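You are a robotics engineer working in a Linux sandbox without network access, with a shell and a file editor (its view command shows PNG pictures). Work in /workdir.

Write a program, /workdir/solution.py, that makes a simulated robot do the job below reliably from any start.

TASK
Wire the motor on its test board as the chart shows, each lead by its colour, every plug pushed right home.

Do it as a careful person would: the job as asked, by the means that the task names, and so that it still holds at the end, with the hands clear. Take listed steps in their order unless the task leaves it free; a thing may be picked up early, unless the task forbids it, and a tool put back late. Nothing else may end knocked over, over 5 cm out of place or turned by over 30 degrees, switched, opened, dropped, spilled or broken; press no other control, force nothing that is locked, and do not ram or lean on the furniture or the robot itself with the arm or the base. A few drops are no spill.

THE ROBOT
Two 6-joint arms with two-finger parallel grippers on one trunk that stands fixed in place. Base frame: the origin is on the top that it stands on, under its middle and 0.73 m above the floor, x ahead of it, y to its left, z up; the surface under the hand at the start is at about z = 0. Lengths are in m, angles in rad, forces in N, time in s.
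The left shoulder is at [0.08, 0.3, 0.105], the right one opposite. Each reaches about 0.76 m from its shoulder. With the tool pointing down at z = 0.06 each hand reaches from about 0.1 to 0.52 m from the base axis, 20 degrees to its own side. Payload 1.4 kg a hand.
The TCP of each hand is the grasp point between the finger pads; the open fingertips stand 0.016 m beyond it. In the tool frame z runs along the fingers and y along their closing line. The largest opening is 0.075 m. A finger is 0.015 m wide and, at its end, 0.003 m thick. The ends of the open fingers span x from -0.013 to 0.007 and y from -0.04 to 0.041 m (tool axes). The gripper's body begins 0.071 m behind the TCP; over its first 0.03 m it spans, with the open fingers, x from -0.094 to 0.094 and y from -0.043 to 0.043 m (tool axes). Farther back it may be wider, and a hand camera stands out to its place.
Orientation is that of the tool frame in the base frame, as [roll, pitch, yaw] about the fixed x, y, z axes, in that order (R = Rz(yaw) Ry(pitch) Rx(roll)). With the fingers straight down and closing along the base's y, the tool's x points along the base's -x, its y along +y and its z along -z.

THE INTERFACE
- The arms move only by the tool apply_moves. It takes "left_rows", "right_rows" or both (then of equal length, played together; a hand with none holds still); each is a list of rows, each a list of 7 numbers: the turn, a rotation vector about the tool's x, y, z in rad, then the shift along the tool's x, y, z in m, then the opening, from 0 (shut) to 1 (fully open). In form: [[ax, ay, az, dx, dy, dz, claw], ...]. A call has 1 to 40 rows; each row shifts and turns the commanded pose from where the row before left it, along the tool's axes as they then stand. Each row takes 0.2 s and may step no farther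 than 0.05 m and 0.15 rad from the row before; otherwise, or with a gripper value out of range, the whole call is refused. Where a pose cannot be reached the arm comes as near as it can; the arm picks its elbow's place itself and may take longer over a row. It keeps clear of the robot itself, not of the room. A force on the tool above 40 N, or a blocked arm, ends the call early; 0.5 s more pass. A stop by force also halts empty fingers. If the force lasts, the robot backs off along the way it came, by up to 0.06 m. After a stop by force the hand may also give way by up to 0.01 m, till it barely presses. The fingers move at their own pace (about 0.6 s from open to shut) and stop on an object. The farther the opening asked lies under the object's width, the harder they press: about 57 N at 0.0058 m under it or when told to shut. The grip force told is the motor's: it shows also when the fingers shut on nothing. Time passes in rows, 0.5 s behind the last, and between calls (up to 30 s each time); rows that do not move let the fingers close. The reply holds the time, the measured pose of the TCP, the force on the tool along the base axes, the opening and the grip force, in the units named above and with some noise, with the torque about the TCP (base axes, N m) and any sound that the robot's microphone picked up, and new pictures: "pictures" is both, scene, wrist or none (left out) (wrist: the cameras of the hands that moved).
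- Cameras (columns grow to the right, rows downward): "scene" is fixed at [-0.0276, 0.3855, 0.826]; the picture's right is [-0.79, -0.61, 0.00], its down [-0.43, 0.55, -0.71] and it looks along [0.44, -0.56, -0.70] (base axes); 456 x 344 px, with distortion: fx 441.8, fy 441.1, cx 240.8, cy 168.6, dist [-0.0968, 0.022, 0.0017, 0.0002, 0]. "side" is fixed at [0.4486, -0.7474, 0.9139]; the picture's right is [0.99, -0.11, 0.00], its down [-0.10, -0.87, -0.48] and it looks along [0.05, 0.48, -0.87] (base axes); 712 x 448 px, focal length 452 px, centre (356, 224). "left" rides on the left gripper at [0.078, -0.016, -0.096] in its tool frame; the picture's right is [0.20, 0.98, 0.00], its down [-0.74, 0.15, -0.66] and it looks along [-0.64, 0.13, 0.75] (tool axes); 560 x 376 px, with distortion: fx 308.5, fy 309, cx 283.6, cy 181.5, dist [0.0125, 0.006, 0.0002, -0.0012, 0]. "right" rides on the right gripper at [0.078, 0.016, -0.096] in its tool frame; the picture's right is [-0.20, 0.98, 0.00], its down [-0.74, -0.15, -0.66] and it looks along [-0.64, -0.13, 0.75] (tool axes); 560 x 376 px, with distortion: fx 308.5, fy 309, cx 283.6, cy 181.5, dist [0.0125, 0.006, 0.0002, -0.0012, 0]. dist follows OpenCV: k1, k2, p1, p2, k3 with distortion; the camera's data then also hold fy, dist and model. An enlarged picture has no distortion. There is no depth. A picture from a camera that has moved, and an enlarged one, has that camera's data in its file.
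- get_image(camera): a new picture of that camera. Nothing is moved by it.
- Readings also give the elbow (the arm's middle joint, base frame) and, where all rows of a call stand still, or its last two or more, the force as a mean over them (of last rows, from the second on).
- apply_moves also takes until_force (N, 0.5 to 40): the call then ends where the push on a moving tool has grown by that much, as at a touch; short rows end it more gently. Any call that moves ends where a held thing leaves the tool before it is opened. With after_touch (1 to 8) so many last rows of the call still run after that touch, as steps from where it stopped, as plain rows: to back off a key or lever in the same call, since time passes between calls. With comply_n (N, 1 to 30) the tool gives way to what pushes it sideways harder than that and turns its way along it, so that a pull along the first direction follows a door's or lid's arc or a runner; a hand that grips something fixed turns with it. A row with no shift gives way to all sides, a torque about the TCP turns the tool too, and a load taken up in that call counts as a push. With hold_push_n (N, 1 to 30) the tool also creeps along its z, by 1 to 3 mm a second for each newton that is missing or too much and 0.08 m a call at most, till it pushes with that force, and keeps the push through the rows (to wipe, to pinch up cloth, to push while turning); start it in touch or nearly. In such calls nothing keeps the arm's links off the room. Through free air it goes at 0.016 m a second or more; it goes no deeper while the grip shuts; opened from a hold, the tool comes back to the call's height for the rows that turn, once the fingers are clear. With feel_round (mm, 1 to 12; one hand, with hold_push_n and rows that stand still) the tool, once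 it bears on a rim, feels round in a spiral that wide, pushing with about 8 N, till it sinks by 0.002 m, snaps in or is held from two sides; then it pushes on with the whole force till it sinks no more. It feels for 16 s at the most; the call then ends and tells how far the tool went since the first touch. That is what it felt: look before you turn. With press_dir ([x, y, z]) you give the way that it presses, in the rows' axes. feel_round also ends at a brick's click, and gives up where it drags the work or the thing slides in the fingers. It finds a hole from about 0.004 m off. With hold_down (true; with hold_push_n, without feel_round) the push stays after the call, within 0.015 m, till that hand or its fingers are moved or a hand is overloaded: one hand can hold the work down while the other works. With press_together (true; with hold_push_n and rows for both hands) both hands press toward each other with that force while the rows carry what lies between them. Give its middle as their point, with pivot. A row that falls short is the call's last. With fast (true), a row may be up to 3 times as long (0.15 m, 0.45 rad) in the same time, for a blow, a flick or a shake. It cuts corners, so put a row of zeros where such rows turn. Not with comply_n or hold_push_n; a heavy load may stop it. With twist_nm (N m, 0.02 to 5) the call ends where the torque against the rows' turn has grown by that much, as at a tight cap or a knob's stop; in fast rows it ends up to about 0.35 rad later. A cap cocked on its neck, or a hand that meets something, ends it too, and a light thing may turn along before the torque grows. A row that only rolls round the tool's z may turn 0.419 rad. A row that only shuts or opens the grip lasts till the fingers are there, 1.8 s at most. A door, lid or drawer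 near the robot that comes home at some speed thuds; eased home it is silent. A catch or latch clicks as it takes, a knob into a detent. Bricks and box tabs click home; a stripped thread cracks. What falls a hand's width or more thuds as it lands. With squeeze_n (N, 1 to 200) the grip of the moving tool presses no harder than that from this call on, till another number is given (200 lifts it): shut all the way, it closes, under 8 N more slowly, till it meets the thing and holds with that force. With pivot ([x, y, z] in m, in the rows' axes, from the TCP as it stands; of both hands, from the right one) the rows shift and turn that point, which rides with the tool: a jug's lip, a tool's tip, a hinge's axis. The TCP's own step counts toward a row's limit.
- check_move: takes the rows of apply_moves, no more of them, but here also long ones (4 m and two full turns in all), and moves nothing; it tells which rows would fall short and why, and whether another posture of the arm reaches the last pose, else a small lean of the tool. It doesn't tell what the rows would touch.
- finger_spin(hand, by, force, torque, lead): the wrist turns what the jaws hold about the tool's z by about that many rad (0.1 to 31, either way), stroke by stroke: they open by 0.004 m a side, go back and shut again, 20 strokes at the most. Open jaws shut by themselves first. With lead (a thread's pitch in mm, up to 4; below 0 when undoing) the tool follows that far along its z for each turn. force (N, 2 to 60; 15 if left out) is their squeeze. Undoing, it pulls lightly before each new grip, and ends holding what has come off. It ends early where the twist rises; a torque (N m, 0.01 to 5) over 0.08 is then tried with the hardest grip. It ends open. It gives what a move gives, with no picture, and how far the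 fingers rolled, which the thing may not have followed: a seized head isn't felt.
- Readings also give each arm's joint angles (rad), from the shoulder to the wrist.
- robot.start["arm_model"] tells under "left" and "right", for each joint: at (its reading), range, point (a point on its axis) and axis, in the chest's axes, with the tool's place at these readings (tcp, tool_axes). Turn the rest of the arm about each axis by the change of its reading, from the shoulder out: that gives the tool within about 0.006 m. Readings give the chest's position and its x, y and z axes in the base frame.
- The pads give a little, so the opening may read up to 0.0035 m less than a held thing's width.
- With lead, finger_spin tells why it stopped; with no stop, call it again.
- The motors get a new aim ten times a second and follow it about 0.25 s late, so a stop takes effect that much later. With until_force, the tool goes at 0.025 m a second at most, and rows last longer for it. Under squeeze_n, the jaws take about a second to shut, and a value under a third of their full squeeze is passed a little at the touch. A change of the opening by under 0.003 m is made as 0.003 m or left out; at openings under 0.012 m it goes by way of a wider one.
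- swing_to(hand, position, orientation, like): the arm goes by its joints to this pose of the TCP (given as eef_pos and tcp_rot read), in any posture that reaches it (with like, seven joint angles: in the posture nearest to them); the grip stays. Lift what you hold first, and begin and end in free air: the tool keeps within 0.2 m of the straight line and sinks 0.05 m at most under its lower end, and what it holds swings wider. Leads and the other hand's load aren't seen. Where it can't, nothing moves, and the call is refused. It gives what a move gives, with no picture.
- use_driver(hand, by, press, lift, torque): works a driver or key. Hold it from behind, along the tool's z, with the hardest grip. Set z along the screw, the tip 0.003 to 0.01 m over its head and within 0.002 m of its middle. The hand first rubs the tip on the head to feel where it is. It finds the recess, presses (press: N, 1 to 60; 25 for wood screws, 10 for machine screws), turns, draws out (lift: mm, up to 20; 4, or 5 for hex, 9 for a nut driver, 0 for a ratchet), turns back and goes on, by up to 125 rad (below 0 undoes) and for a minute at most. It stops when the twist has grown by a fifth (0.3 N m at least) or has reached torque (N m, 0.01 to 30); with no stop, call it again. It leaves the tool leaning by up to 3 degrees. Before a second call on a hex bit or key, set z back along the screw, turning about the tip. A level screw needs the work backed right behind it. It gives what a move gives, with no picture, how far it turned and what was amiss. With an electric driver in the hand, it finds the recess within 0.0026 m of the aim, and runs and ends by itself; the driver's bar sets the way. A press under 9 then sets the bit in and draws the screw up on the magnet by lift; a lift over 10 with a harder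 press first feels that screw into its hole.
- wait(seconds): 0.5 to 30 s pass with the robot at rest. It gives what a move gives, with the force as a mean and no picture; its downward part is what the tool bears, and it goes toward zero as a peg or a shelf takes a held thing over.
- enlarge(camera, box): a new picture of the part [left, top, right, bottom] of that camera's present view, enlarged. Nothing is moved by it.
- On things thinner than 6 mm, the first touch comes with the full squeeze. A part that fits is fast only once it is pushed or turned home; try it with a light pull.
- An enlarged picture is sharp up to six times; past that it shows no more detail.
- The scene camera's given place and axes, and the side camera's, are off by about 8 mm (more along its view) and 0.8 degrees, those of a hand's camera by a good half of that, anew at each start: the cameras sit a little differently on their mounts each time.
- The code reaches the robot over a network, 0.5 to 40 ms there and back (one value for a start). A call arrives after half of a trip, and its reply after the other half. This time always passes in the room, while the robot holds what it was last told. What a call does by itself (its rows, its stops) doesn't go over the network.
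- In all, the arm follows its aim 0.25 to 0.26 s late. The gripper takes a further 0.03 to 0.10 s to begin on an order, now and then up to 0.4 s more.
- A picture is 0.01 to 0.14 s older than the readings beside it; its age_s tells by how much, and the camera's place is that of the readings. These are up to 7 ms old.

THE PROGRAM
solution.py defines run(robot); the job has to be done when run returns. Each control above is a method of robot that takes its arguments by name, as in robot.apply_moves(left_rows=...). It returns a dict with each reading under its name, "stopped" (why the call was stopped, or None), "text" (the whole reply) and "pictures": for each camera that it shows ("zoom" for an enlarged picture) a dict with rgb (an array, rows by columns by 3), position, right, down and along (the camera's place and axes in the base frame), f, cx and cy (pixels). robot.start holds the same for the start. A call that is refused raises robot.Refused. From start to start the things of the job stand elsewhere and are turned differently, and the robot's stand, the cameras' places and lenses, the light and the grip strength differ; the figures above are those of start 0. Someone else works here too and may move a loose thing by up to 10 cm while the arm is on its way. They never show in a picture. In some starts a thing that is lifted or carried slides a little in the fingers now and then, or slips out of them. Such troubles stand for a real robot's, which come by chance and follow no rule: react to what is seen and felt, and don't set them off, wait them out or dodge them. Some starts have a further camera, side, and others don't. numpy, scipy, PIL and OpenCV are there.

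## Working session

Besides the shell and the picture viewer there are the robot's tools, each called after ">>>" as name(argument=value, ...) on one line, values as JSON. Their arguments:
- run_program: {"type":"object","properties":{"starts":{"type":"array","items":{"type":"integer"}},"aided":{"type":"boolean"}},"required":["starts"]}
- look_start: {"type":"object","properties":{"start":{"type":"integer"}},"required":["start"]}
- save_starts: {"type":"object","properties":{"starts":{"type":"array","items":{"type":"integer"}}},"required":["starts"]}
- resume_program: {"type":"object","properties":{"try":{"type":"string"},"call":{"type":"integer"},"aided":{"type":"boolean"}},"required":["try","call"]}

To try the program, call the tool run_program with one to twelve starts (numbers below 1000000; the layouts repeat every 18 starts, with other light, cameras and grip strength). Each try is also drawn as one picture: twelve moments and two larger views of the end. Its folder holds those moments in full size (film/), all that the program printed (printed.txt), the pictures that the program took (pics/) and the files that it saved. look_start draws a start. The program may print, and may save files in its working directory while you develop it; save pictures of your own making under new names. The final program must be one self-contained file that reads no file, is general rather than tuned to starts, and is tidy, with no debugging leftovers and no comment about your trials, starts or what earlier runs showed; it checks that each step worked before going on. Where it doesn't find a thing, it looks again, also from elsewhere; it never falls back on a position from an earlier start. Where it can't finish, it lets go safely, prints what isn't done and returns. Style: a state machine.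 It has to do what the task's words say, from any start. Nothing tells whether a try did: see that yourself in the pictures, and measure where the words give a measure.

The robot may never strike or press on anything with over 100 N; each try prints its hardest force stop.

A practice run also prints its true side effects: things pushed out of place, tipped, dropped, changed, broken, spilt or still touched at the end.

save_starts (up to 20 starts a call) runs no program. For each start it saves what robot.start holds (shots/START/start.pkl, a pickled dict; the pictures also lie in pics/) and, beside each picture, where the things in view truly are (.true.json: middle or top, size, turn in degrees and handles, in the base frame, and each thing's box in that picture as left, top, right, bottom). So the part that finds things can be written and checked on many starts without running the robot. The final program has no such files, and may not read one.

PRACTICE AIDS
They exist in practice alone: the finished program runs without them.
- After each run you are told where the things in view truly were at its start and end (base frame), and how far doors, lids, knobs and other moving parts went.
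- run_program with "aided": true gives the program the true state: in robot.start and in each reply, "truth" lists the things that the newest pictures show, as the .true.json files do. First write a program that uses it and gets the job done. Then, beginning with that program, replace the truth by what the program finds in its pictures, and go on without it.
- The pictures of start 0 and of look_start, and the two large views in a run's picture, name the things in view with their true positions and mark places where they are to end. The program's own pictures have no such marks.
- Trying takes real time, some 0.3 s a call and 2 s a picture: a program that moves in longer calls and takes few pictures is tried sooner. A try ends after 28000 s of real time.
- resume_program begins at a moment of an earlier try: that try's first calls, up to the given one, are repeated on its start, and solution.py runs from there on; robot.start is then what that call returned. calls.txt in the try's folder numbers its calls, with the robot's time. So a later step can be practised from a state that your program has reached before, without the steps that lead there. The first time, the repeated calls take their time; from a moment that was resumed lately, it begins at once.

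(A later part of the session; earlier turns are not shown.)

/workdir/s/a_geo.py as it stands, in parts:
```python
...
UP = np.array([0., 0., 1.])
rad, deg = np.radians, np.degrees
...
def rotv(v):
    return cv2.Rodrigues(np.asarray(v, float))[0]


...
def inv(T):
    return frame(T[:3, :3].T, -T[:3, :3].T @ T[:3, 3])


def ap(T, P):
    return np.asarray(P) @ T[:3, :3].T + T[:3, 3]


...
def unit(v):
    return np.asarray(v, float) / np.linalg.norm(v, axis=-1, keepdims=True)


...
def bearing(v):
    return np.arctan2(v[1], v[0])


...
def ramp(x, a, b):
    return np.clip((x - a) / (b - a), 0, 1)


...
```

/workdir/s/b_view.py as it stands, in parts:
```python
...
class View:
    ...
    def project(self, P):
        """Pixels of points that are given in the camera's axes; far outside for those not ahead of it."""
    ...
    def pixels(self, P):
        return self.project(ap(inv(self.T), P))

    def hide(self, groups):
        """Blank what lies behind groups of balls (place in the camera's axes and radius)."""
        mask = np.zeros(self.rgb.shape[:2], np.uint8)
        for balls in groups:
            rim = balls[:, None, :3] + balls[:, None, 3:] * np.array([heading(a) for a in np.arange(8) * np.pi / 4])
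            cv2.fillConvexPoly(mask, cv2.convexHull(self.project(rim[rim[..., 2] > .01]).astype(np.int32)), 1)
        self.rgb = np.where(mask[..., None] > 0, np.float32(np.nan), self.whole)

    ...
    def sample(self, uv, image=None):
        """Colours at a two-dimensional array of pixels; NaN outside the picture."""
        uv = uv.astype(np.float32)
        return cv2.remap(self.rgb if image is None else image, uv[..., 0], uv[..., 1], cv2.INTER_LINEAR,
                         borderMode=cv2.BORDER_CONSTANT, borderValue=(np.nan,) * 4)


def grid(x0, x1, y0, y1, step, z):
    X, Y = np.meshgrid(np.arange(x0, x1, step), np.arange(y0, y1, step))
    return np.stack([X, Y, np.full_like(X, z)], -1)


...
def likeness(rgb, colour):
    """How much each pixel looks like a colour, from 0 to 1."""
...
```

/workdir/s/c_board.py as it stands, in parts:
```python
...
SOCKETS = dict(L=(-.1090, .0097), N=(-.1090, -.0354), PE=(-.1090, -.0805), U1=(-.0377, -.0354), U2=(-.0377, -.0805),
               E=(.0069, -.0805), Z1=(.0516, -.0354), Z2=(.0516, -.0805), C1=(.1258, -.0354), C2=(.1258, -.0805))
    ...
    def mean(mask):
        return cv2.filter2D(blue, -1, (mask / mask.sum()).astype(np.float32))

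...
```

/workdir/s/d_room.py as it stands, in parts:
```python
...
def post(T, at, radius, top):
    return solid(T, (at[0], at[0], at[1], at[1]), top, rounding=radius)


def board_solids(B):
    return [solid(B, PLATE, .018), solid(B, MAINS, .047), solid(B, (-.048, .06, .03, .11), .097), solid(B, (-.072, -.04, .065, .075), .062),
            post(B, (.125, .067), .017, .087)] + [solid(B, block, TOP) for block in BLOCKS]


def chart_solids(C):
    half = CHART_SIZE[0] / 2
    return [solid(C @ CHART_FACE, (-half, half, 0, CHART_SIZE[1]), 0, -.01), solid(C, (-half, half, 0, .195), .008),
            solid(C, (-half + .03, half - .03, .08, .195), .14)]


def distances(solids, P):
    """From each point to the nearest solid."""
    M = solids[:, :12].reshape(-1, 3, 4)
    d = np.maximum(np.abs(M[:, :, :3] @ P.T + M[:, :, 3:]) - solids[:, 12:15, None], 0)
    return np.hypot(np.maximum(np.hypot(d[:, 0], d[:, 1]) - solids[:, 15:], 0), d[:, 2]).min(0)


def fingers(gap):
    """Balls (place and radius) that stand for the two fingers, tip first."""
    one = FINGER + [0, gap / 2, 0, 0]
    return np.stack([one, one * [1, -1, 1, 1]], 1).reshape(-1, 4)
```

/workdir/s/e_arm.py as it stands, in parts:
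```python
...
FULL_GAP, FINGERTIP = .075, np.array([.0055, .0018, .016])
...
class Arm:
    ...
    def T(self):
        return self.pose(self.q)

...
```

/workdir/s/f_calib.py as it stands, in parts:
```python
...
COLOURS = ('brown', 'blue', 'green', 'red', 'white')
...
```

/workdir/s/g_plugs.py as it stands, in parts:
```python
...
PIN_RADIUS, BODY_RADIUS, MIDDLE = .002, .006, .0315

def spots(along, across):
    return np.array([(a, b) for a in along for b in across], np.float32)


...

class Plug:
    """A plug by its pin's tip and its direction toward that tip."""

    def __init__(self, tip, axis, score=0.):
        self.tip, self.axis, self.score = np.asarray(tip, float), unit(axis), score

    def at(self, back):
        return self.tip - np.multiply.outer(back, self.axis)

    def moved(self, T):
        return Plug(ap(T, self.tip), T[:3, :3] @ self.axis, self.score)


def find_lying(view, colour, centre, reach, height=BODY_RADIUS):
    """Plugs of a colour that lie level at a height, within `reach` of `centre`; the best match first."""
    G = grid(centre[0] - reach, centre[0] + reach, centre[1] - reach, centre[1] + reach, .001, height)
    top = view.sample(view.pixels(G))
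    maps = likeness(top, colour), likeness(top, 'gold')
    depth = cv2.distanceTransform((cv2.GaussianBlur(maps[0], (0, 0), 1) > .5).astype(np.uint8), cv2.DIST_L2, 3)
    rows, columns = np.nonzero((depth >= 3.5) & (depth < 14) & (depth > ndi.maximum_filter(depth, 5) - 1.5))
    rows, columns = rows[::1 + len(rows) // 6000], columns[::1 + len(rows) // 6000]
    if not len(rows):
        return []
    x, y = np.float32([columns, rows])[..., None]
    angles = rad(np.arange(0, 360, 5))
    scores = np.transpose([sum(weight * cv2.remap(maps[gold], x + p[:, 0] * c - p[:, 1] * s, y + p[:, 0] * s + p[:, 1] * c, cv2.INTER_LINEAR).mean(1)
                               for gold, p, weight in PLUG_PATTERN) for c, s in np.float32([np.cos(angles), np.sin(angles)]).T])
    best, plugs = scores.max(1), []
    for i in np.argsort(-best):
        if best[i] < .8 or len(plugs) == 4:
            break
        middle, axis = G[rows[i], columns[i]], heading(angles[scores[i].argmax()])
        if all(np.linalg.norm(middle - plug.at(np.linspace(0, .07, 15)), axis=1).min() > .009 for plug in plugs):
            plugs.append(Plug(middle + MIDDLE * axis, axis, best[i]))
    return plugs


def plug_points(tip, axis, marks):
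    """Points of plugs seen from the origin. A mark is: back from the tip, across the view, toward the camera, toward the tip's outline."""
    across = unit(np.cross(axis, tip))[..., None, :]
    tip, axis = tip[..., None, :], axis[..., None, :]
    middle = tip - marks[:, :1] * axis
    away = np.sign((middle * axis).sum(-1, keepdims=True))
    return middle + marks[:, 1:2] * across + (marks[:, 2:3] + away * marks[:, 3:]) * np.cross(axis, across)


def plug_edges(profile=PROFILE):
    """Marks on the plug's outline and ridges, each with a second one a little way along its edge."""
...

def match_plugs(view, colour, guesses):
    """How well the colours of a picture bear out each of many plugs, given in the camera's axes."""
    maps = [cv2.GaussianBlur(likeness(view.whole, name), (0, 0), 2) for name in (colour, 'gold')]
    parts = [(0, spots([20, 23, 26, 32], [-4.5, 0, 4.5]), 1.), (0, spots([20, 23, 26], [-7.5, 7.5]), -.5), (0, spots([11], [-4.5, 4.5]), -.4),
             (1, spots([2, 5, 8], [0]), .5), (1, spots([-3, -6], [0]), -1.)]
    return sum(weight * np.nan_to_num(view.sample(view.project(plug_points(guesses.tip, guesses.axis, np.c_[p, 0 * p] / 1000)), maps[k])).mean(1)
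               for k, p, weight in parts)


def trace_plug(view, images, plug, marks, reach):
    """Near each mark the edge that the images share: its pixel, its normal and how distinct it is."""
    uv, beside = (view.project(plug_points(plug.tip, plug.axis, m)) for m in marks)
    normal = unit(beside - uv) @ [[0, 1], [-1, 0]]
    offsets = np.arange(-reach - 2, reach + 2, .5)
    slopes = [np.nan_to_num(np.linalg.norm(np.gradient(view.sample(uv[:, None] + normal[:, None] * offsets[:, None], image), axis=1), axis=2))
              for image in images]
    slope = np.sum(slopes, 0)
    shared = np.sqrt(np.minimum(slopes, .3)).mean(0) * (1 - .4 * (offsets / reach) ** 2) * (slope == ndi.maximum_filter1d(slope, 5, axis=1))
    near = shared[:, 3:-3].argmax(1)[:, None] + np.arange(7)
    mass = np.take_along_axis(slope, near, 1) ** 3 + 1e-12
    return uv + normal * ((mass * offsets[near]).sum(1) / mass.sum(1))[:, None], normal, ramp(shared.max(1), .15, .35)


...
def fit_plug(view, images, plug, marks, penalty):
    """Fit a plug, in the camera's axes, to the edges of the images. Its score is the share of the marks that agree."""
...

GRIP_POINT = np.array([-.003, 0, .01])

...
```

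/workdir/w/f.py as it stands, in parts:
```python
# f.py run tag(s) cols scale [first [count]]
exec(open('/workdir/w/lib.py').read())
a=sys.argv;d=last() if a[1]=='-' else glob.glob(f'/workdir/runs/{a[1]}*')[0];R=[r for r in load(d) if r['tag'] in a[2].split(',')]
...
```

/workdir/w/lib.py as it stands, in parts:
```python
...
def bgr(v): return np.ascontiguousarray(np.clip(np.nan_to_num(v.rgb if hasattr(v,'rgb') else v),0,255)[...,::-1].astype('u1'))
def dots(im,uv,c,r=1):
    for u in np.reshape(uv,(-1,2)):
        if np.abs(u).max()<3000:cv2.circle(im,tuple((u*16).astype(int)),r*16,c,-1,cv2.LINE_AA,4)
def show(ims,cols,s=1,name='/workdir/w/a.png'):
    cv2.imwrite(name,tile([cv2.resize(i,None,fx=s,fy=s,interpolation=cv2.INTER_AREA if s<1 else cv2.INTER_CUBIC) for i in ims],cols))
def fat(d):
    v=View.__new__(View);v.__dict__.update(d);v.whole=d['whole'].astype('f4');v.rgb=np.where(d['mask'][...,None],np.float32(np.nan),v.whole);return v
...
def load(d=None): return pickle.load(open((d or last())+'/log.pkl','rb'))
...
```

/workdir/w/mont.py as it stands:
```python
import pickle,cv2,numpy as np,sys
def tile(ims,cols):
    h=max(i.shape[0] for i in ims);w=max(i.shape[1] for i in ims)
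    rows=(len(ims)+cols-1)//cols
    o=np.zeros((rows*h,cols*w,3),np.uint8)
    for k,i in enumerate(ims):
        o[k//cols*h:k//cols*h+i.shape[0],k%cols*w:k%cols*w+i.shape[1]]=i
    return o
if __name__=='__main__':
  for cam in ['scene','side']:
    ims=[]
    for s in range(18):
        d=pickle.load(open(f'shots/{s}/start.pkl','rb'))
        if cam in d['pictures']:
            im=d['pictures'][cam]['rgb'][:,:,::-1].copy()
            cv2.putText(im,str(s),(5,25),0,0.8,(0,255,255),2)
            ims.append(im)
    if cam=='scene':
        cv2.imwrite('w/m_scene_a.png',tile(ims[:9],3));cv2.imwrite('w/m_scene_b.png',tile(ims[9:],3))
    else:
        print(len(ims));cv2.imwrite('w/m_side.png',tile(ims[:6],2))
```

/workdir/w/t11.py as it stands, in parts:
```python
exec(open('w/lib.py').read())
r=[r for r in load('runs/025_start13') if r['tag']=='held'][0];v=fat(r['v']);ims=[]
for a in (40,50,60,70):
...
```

View /workdir/w/a.png

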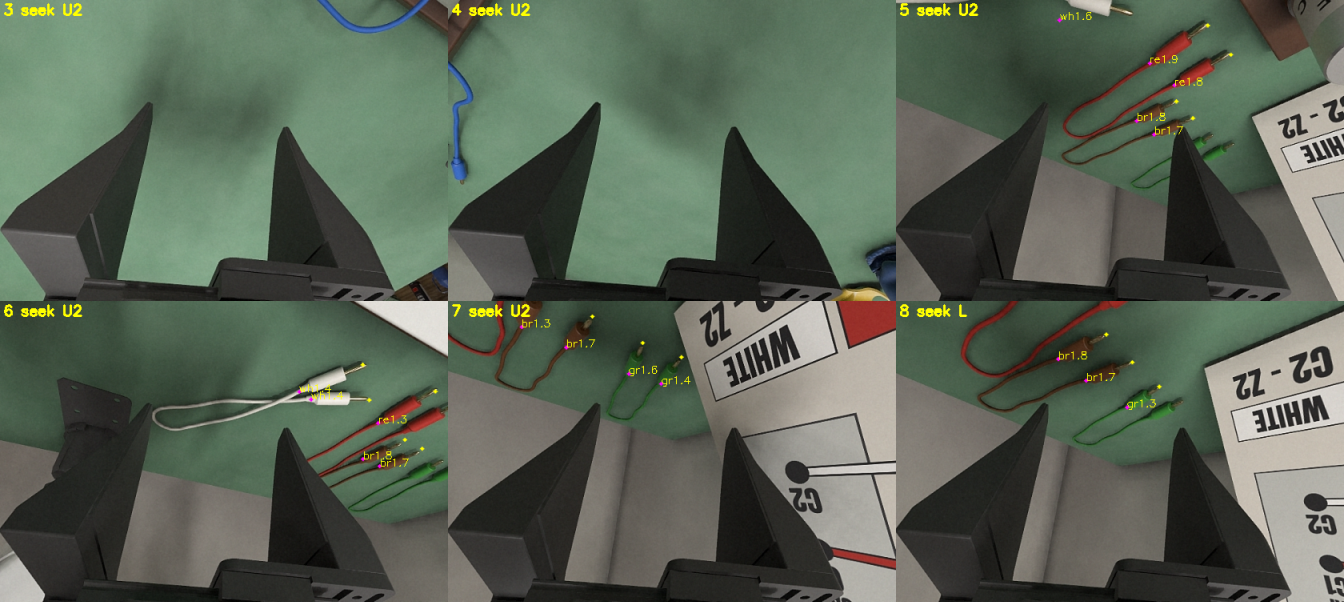

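```bash
cd /workdir; cp s/g_plugs.py w/g_old.py; python3 - <<'E'
s=open('s/b_view.py').read()
s=s.replace('''    def hide(self, groups):''','''    def rays(self, uv):
        lens = np.array([[self.f[0], 0, self.centre[0]], [0, self.f[1], self.centre[1]], [0, 0, 1]])
        flat_points = cv2.undistortPoints(np.reshape(uv, (-1, 1, 2)).astype(float), lens, self.dist)[:, 0]
        return unit(np.c_[flat_points, np.ones(len(flat_points))]) @ self.T[:3, :3].T

    def hide(self, groups):''')
open('s/b_view.py','w').write(s)
s=open('s/d_room.py').read()
s=s.replace('''def fingers(gap):''','''def cast(eye, rays, solids):
    """Where rays that point downward meet the solids or the table."""
    P = eye + 0 * rays
    for _ in range(50):
        P = P + rays * np.minimum(distances(solids, P), P[:, 2] / -rays[:, 2])[:, None]
    return P


def fingers(gap):''')
open('s/d_room.py','w').write(s)
s=open('s/g_plugs.py').read()
a=s.index('def spots');b=s.index('class Plug:')
s=s[:a]+'''def spots(along, across, outline=0):
    return np.array([(a, b, 0, outline) for a in along for b in across]) / 1000


# What a plug looks like: whether gold or its own colour is meant, marks as plug_points takes them, and a weight.
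LOOSE_PATTERN = [(False, spots([20, 24, 28, 32, 36, 40, 43], [-4, 0, 4]), 1.), (False, spots([50, 53, 57, 61], [0]), .4),
                 (True, spots([3, 6, 9], [0]), .4), (False, spots([21, 28, 35, 42], [-8.5, 8.5]), -.6),
                 (False, spots([12, 14], [-4.5, 4.5], 4.5), -.6), (False, spots([51, 55], [-5.5, 5.5], -3), -.4)]
HELD_PATTERN = [(False, spots([20, 23, 26, 32], [-4.5, 0, 4.5]), 1.), (True, spots([-3, -6], [0]), -.7), (True, spots([2, 5, 8], [0]), .3),
                (False, spots([17.5], [-3, 3], 4), .4), (False, spots([15], [-4, 4], 4.5), -.5), (False, spots([20, 23, 26], [-7.5, 7.5]), -.5)]


'''+s[b:]
a=s.index('def find_lying');b=s.index('def plug_points')
s=s[:a]+s[b:]
a=s.index('def match_plugs');b=s.index('def trace_plug')
s=s[:a]+'''def colour_maps(rgb, colour, blur):
    return [cv2.GaussianBlur(likeness(rgb, name), (0, 0), blur) for name in (colour, 'gold')]


def match_plugs(view, maps, guesses, pattern):
    """How well the colours of a picture bear out each of many plugs, given in the camera's axes."""
    tips, axes = np.reshape(guesses.tip, (-1, 3)), np.reshape(guesses.axis, (-1, 3))
    return sum(weight * np.nan_to_num(view.sample(view.project(plug_points(tips, axes, marks)), maps[gold])).mean(1)
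               for gold, marks, weight in pattern)


def find_loose(view, colour, supports, screens):
    """Plugs of a colour that seem to lie level on the table or the `supports` and not behind the `screens`; the best first."""
    maps, eye = colour_maps(view.rgb, colour, .7), view.T[:3, 3]
    depth = cv2.distanceTransform((maps[0] > .5).astype(np.uint8), cv2.DIST_L2, 5)
    rows, columns = np.nonzero((depth >= 2.5) & (depth > ndi.maximum_filter(depth, 5) - .7))
    if not len(rows):
        return []
    rays = view.rays(np.c_[columns, rows])
    girth = depth[rows, columns] / view.f[0] * eye[2] / np.maximum(-rays[:, 2], 1e-3) * (rays @ view.T[:3, 2]) ** 1.5 / BODY_RADIUS
    rays = rays[(girth > .55) & (girth < 2.5) & (rays[:, 2] < -.2)]
    rays = rays[::1 + len(rays) // 500]
    hits = cast(eye, rays, np.r_[supports, screens])
    middles = (hits + rays * BODY_RADIUS / rays[:, 2:])[(distances(screens, hits) > .002) & (np.linalg.norm(hits - eye, axis=1) < .7)]
    if not len(middles):
        return []

    def match(middles, yaws):
        middles, yaws = np.repeat(middles, len(yaws), 0), np.tile(yaws, len(middles))
        axes = np.c_[np.cos(yaws), np.sin(yaws), 0 * yaws]
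        guesses = Plug(middles + MIDDLE * axes, axes)
        guesses.score = match_plugs(view, maps, guesses.moved(inv(view.T)), LOOSE_PATTERN)
        return guesses

    rough, plugs = match(middles, rad(np.arange(0, 360, 10))), []
    free = rough.score > .7
    while free.any() and len(plugs) < 5:
        i = np.argmax(rough.score * free)
        middle = rough.at(MIDDLE)[i]
        near = grid(-.006, .0061, -.002, .0021, .001, 0).reshape(-1, 3) @ rotv(UP * bearing(rough.axis[i])).T
        fine = match(middle + near, bearing(rough.axis[i]) + rad(np.arange(-8, 9, 2)))
        best = fine.score > fine.score.max() - .02
        plugs.append(Plug(fine.tip[best].mean(0), fine.axis[best].mean(0), fine.score.max()))
        free &= np.linalg.norm(np.cross(rough.at(MIDDLE) - middle, rough.axis[i]), axis=1) + \\
            np.maximum(np.abs((rough.at(MIDDLE) - middle) @ rough.axis[i]) - .025, 0) > .008
    return sorted(plugs, key=lambda plug: -plug.score)


'''+s[b:]
s=s.replace("self.tip, self.axis, self.score = np.asarray(tip, float), unit(axis), score","self.tip, self.axis, self.score = np.asarray(tip, float), unit(axis), score")
s=s.replace("T[:3, :3] @ self.axis, self.score)","self.axis @ T[:3, :3].T, self.score)")
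a=s.index('GRIP_POINT = ')
s=s[:a]+'''def edge_image(view):
    return np.sqrt(cv2.GaussianBlur(view.whole, (0, 0), .7) + 4)


def fit_loose(view, rough):
    """A loose plug's full pose from its outline in an enlarged picture."""
    def penalty(plug):
        plug = plug.moved(view.T)
        off = np.array([(plug.at(MIDDLE) - rough.at(MIDDLE))[2] / .003, plug.axis[2] / .06])
        return np.r_[1.5 * np.sign(off) * np.sqrt(np.log1p(off ** 2)), np.cross(plug.axis, rough.axis)[2] / .2]

    image, middle, fits = np.sqrt(cv2.GaussianBlur(view.rgb, (0, 0), .7) + 4), rough.at(MIDDLE), []
    ray = unit(middle - view.T[:3, 3])
    for pitch, nearer in ((0, 0), (0, .012), (.3, .006), (-.3, .006)):
        axis = unit(rough.axis + pitch * UP)
        start = Plug(middle - nearer * ray + MIDDLE * axis, axis)
        fits.append(fit_plug(view, [image], start.moved(inv(view.T)), plug_edges(), penalty).moved(view.T))
    return max(fits, key=lambda plug: plug.score)


GRIP_POINT = np.array([-.003, 0, .01])


def grip_angle(plug):
    """How far a held plug is turned from the fingers' line toward the camera."""
    return np.arctan2(plug.axis[0], plug.axis[2])


def find_held(views, mount, colour, starts=()):
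    """The plug between the fingers, in the tool's axes, from views of one and the same part of the camera's picture."""
    images = [edge_image(view) for view in views]
    maps = np.mean([colour_maps(view.whole, colour, 2) for view in views], 0)
    ahead, y, off = np.reshape(np.meshgrid(np.arange(.024, .05, .001), np.linspace(-.002, .002, 7), np.linspace(-.006, .004, 3)), (3, -1, 1))

    def penalty(plug):
        plug = plug.moved(mount)
        return [plug.at(.035)[1] / .0015, plug.axis[1] / .025, (np.cross(plug.tip - GRIP_POINT, plug.axis)[1] - .002) / .005,
                (grip_angle(plug) - rad(27)) / rad(20)]

    starts = [plug.moved(inv(mount)) for plug in starts]
    for angle in () if starts else rad(np.arange(5, 51, 5)):
        axis = np.array([np.sin(angle), 0, np.cos(angle)])
        guesses = Plug(GRIP_POINT + ahead * axis + y * [0, 1, 0] + off * np.cross([0, 1, 0], axis), axis + 0 * y).moved(inv(mount))
        starts.append(Plug(guesses.tip[match_plugs(views[0], maps, guesses, HELD_PATTERN).argmax()], guesses.axis[0]))
    fits, marks = [], plug_edges()
    for plug in starts:
        P = ap(mount, plug_points(plug.tip, plug.axis, marks[0]))
        covered = (np.abs(marks[0, :, 1]) > .0052) & (P[:, 2] < FINGERTIP[2] + .005) & (P[:, 0] < .012)
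        plug = fit_plug(views[0], images, plug, marks[:, ~covered], penalty)
        plug.score *= ramp(match_plugs(views[0], maps, plug, HELD_PATTERN[:2])[0], .2, .5)
        fits.append(plug.moved(mount))
    return max(fits, key=lambda plug: plug.score)
'''
open('s/g_plugs.py','w').write(s)
E
cat > w/t12.py <<'E'
exec(open('w/lib.py').read())
R=load('runs/031_start13')
for r in [r for r in load('runs/025_start13') if r['tag']=='held']+[r for r in R if r['tag']=='held']:
    t=time.time();p=find_held([fat(r['v'])],r['mount'],r['colour']);print(r['colour'],p.tip*1000,deg(grip_angle(p)).round(1),p.score.round(2),np.cross(p.tip-GRIP_POINT,p.axis)[1].round(4),round(time.time()-t,1))
ims=[]
for r in [r for r in R if r['tag']=='seek'][4:10]:
    v=fat(r['v']);im=bgr(v.whole);t=time.time()
    for c in COLOURS:
        for p in find_loose(v,c,np.array(board_solids(r['B'])),np.array(chart_solids(r['C'])+[post(r['B'],SOCKETS[k],.009,.095) for k in r['seated']])):
            uv=v.pixels(p.at(np.array([0,.055])));dots(im,uv[0],(0,255,255),2);dots(im,uv[1],(255,0,255),2);cv2.putText(im,f'{c[:2]}{p.score:.1f}',tuple(uv[1].astype(int)),0,.45,(0,255,255),1)
    ims.append(im);print(time.time()-t)
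show(ims,3,.9)
E
python3 w/t12.py
```

```text
Traceback (most recent call last):
  File "/workdir/w/t12.py", line 4, in <module>
    t=time.time();p=find_held([fat(r['v'])],r['mount'],r['colour']);print(r['colour'],p.tip*1000,deg(grip_angle(p)).round(1),p.score.round(2),np.cross(p.tip-GRIP_POINT,p.axis)[1].round(4),round(time.time()-t,1))
                    ~~~~~~~~~^^^^^^^^^^^^^^^^^^^^^^^^^^^^^^^^^^^^^^
  File "/workdir/s/g_plugs.py", line 189, in find_held
    starts.append(Plug(guesses.tip[match_plugs(views[0], maps, guesses, HELD_PATTERN).argmax()], guesses.axis[0]))
                                   ~~~~~~~~~~~^^^^^^^^^^^^^^^^^^^^^^^^^^^^^^^^^^^^^^^
  File "/workdir/s/g_plugs.py", line 63, in match_plugs
    return sum(weight * np.nan_to_num(view.sample(view.project(plug_points(tips, axes, marks)), maps[gold])).mean(1)
  File "/workdir/s/g_plugs.py", line 63, in <genexpr>
    return sum(weight * np.nan_to_num(view.sample(view.project(plug_points(tips, axes, marks)), maps[gold])).mean(1)
                                      ~~~~~~~~~~~^^^^^^^^^^^^^^^^^^^^^^^^^^^^^^^^^^^^^^^^^^^^^^^^^^^^^^^^^^
  File "/workdir/s/b_view.py", line 47, in sample
    return cv2.remap(self.rgb if image is None else image, uv[..., 0], uv[..., 1], cv2.INTER_LINEAR,
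           ~~~~~~~~~^^^^^^^^^^^^^^^^^^^^^^^^^^^^^^^^^^^^^^^^^^^^^^^^^^^^^^^^^^^^^^^^^^^^^^^^^^^^^^^^
cv2.error: OpenCV(4.12.0) /io/opencv/modules/imgproc/src/imgwarp.cpp:694: error: (-215:Assertion failed) !ssize.empty() in function 'remapBilinear'
```

View /workdir/w/a.png

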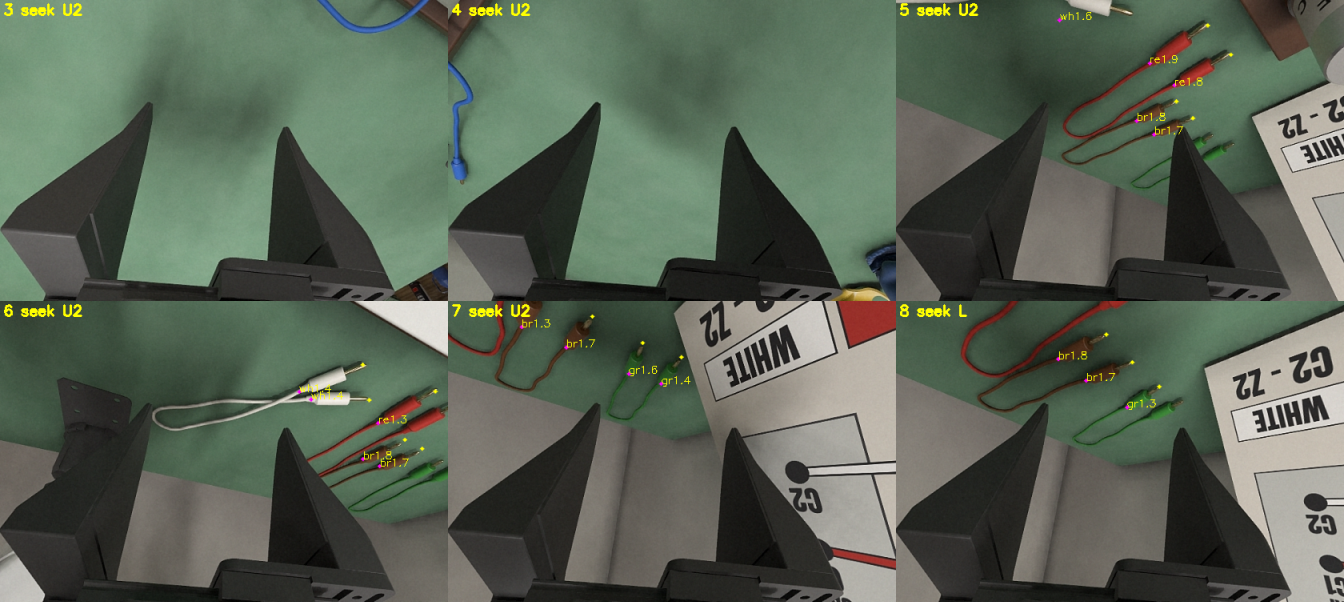

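```bash
cd /workdir; ls; ls s w; wc -l s/*.py; cat w/mk.sh; cat w/dev.py; cat w/f.py
```

```text
pics
runs
s
shots
solution.py
start0
w
s:
a_geo.py
b_view.py
c_board.py
d_room.py
e_arm.py
f_calib.py
g_plugs.py
h_plans.py
i_job.py

w:
a.png
b.png
b2.py
ba.py
base.py
c1.py
dev.py
e1.py
e2.py
e3.py
e4.py
ex.py
ex2.py
f.py
g_old.py
k1.py
k2.py
k3.py
k4.py
kin.py
last.sh
lib.py
m_scene_a.png
m_scene_b.png
m_side.png
mk.sh
mk2.sh
model.py
mont.py
res.pkl
t.py
t1.py
t10.py
t11.py
t12.py
t2.py
t3.py
t4.py
t5.py
t6.py
t7.py
t8.py
t9.py
vis.py
vis2.py
x1.py
x2.py
x3.py
x4.py
x5.py
x6.py
x7.py
xbase.py
  109 s/a_geo.py
   75 s/b_view.py
  144 s/c_board.py
   51 s/d_room.py
  234 s/e_arm.py
  102 s/f_calib.py
  197 s/g_plugs.py
  145 s/h_plans.py
  390 s/i_job.py
 1447 total
#!/bin/bash
cd /workdir; cat s/*.py w/dev.py "$@" > solution.py


# ======================= DEV ONLY
import pickle,time,traceback
np.set_printoptions(precision=3,suppress=True,linewidth=190)
LOG=open('log.txt','w');REC=[];LAST=[None];FILM=[0]
def P(*a): print(*a,file=LOG,flush=True)
def save(): pickle.dump(REC,open('log.pkl','wb'))
def slim(v):
    d=dict(v.__dict__);d['mask']=np.isnan(v.rgb[...,0]);d['whole']=v.whole.astype('u1');del d['rgb'];return d
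_look=Arm.look
def _look2(self,*a,**k):
    LAST[0]=_look(self,*a,**k);return LAST[0]
Arm.look=_look2
def keep(tag,job,**k):
    a=job.arm;REC.append(dict(tag=tag,v=slim(LAST[0]),mount=a.mount,T=a.T,span=a.span,B=job.B,C=job.C,colour=getattr(job,'colour',None),socket=getattr(job,'socket',None),seated=dict(job.seated),hand=a.hand,**k))
def film(job,half=.48):
    r=job.robot;cam='side' if 'side' in r.start['pictures'] and job.worker.hand=='right' else 'scene'
    v=View(r.start['pictures'][cam]);pt=ap(job.B,[0,0,.05]);u,w=v.pixels(pt);h=min(v.f[0]*half/np.linalg.norm(pt-v.T[:3,3]),v.size[0]/2);H=h*2/3
    u=np.clip(u,h,v.size[0]-h);w=np.clip(w,H,v.size[1]-H)
    im=np.asarray(r.enlarge(camera=cam,box=[int(u-h),int(w-H),int(u+h),int(w+H)])['pictures']['zoom']['rgb']).astype('u1')
    import sys
    REC.append(dict(tag='film',im=im,text=f"{FILM[0]} {sys._getframe(1).f_code.co_name} {getattr(job,'socket','')}"));FILM[0]+=1
class Counted:
    def __init__(s,r): s.r=r;s.calls=0;s.start=r.start;s.Refused=r.Refused
    def __getattr__(s,n):
        f=getattr(s.r,n)
        def g(**k):
            s.calls+=1;return f(**k)
        return g
_run=run
def run(robot):
    try:_run(Counted(robot))
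    except Exception:P(traceback.format_exc())
    finally:P('cpu',time.process_time());save()
# f.py run tag(s) cols scale [first [count]]
exec(open('/workdir/w/lib.py').read())
a=sys.argv;d=last() if a[1]=='-' else glob.glob(f'/workdir/runs/{a[1]}*')[0];R=[r for r in load(d) if r['tag'] in a[2].split(',')]
sel=list(enumerate(R))
if len(a)>5:
    sel=[sel[int(i)] for i in a[5].split(',') if i] if ',' in a[5] else sel[int(a[5]):][:int(a[6]) if len(a)>6 else 99]
ims=[]
for n,r in sel:
    if 'im' in r:ims.append(label(np.ascontiguousarray(r['im'][...,::-1]),r['text']));continue
    v=fat(r['v']);im=bgr(v.whole)
    for c,ps in r.get('loose',{}).items():
        for tip,ax,sc in ps:
            uv=v.pixels(np.array([tip,tip-.055*ax]));dots(im,uv[0],(0,255,255),2);dots(im,uv[1],(255,0,255),2);cv2.putText(im,f'{c[:2]}{sc:.1f}',tuple(uv[1].astype(int)),0,.45,(0,255,255),1)
    if 'held' in r:
        p=Plug(*r['held']).moved(inv(r['mount']));dots(im,v.project(plug_points(p.tip,p.axis,plug_edges()[0])),(0,255,255))
    if r.get('CB') is not None:dots(im,v.project(ap(r['CB'],EDGE)),(255,0,255))
    ims.append(label(im,f"{n} {r['tag']} {r['socket']}"))
print(d,len(R));show(ims,int(a[3]),float(a[4]))
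```

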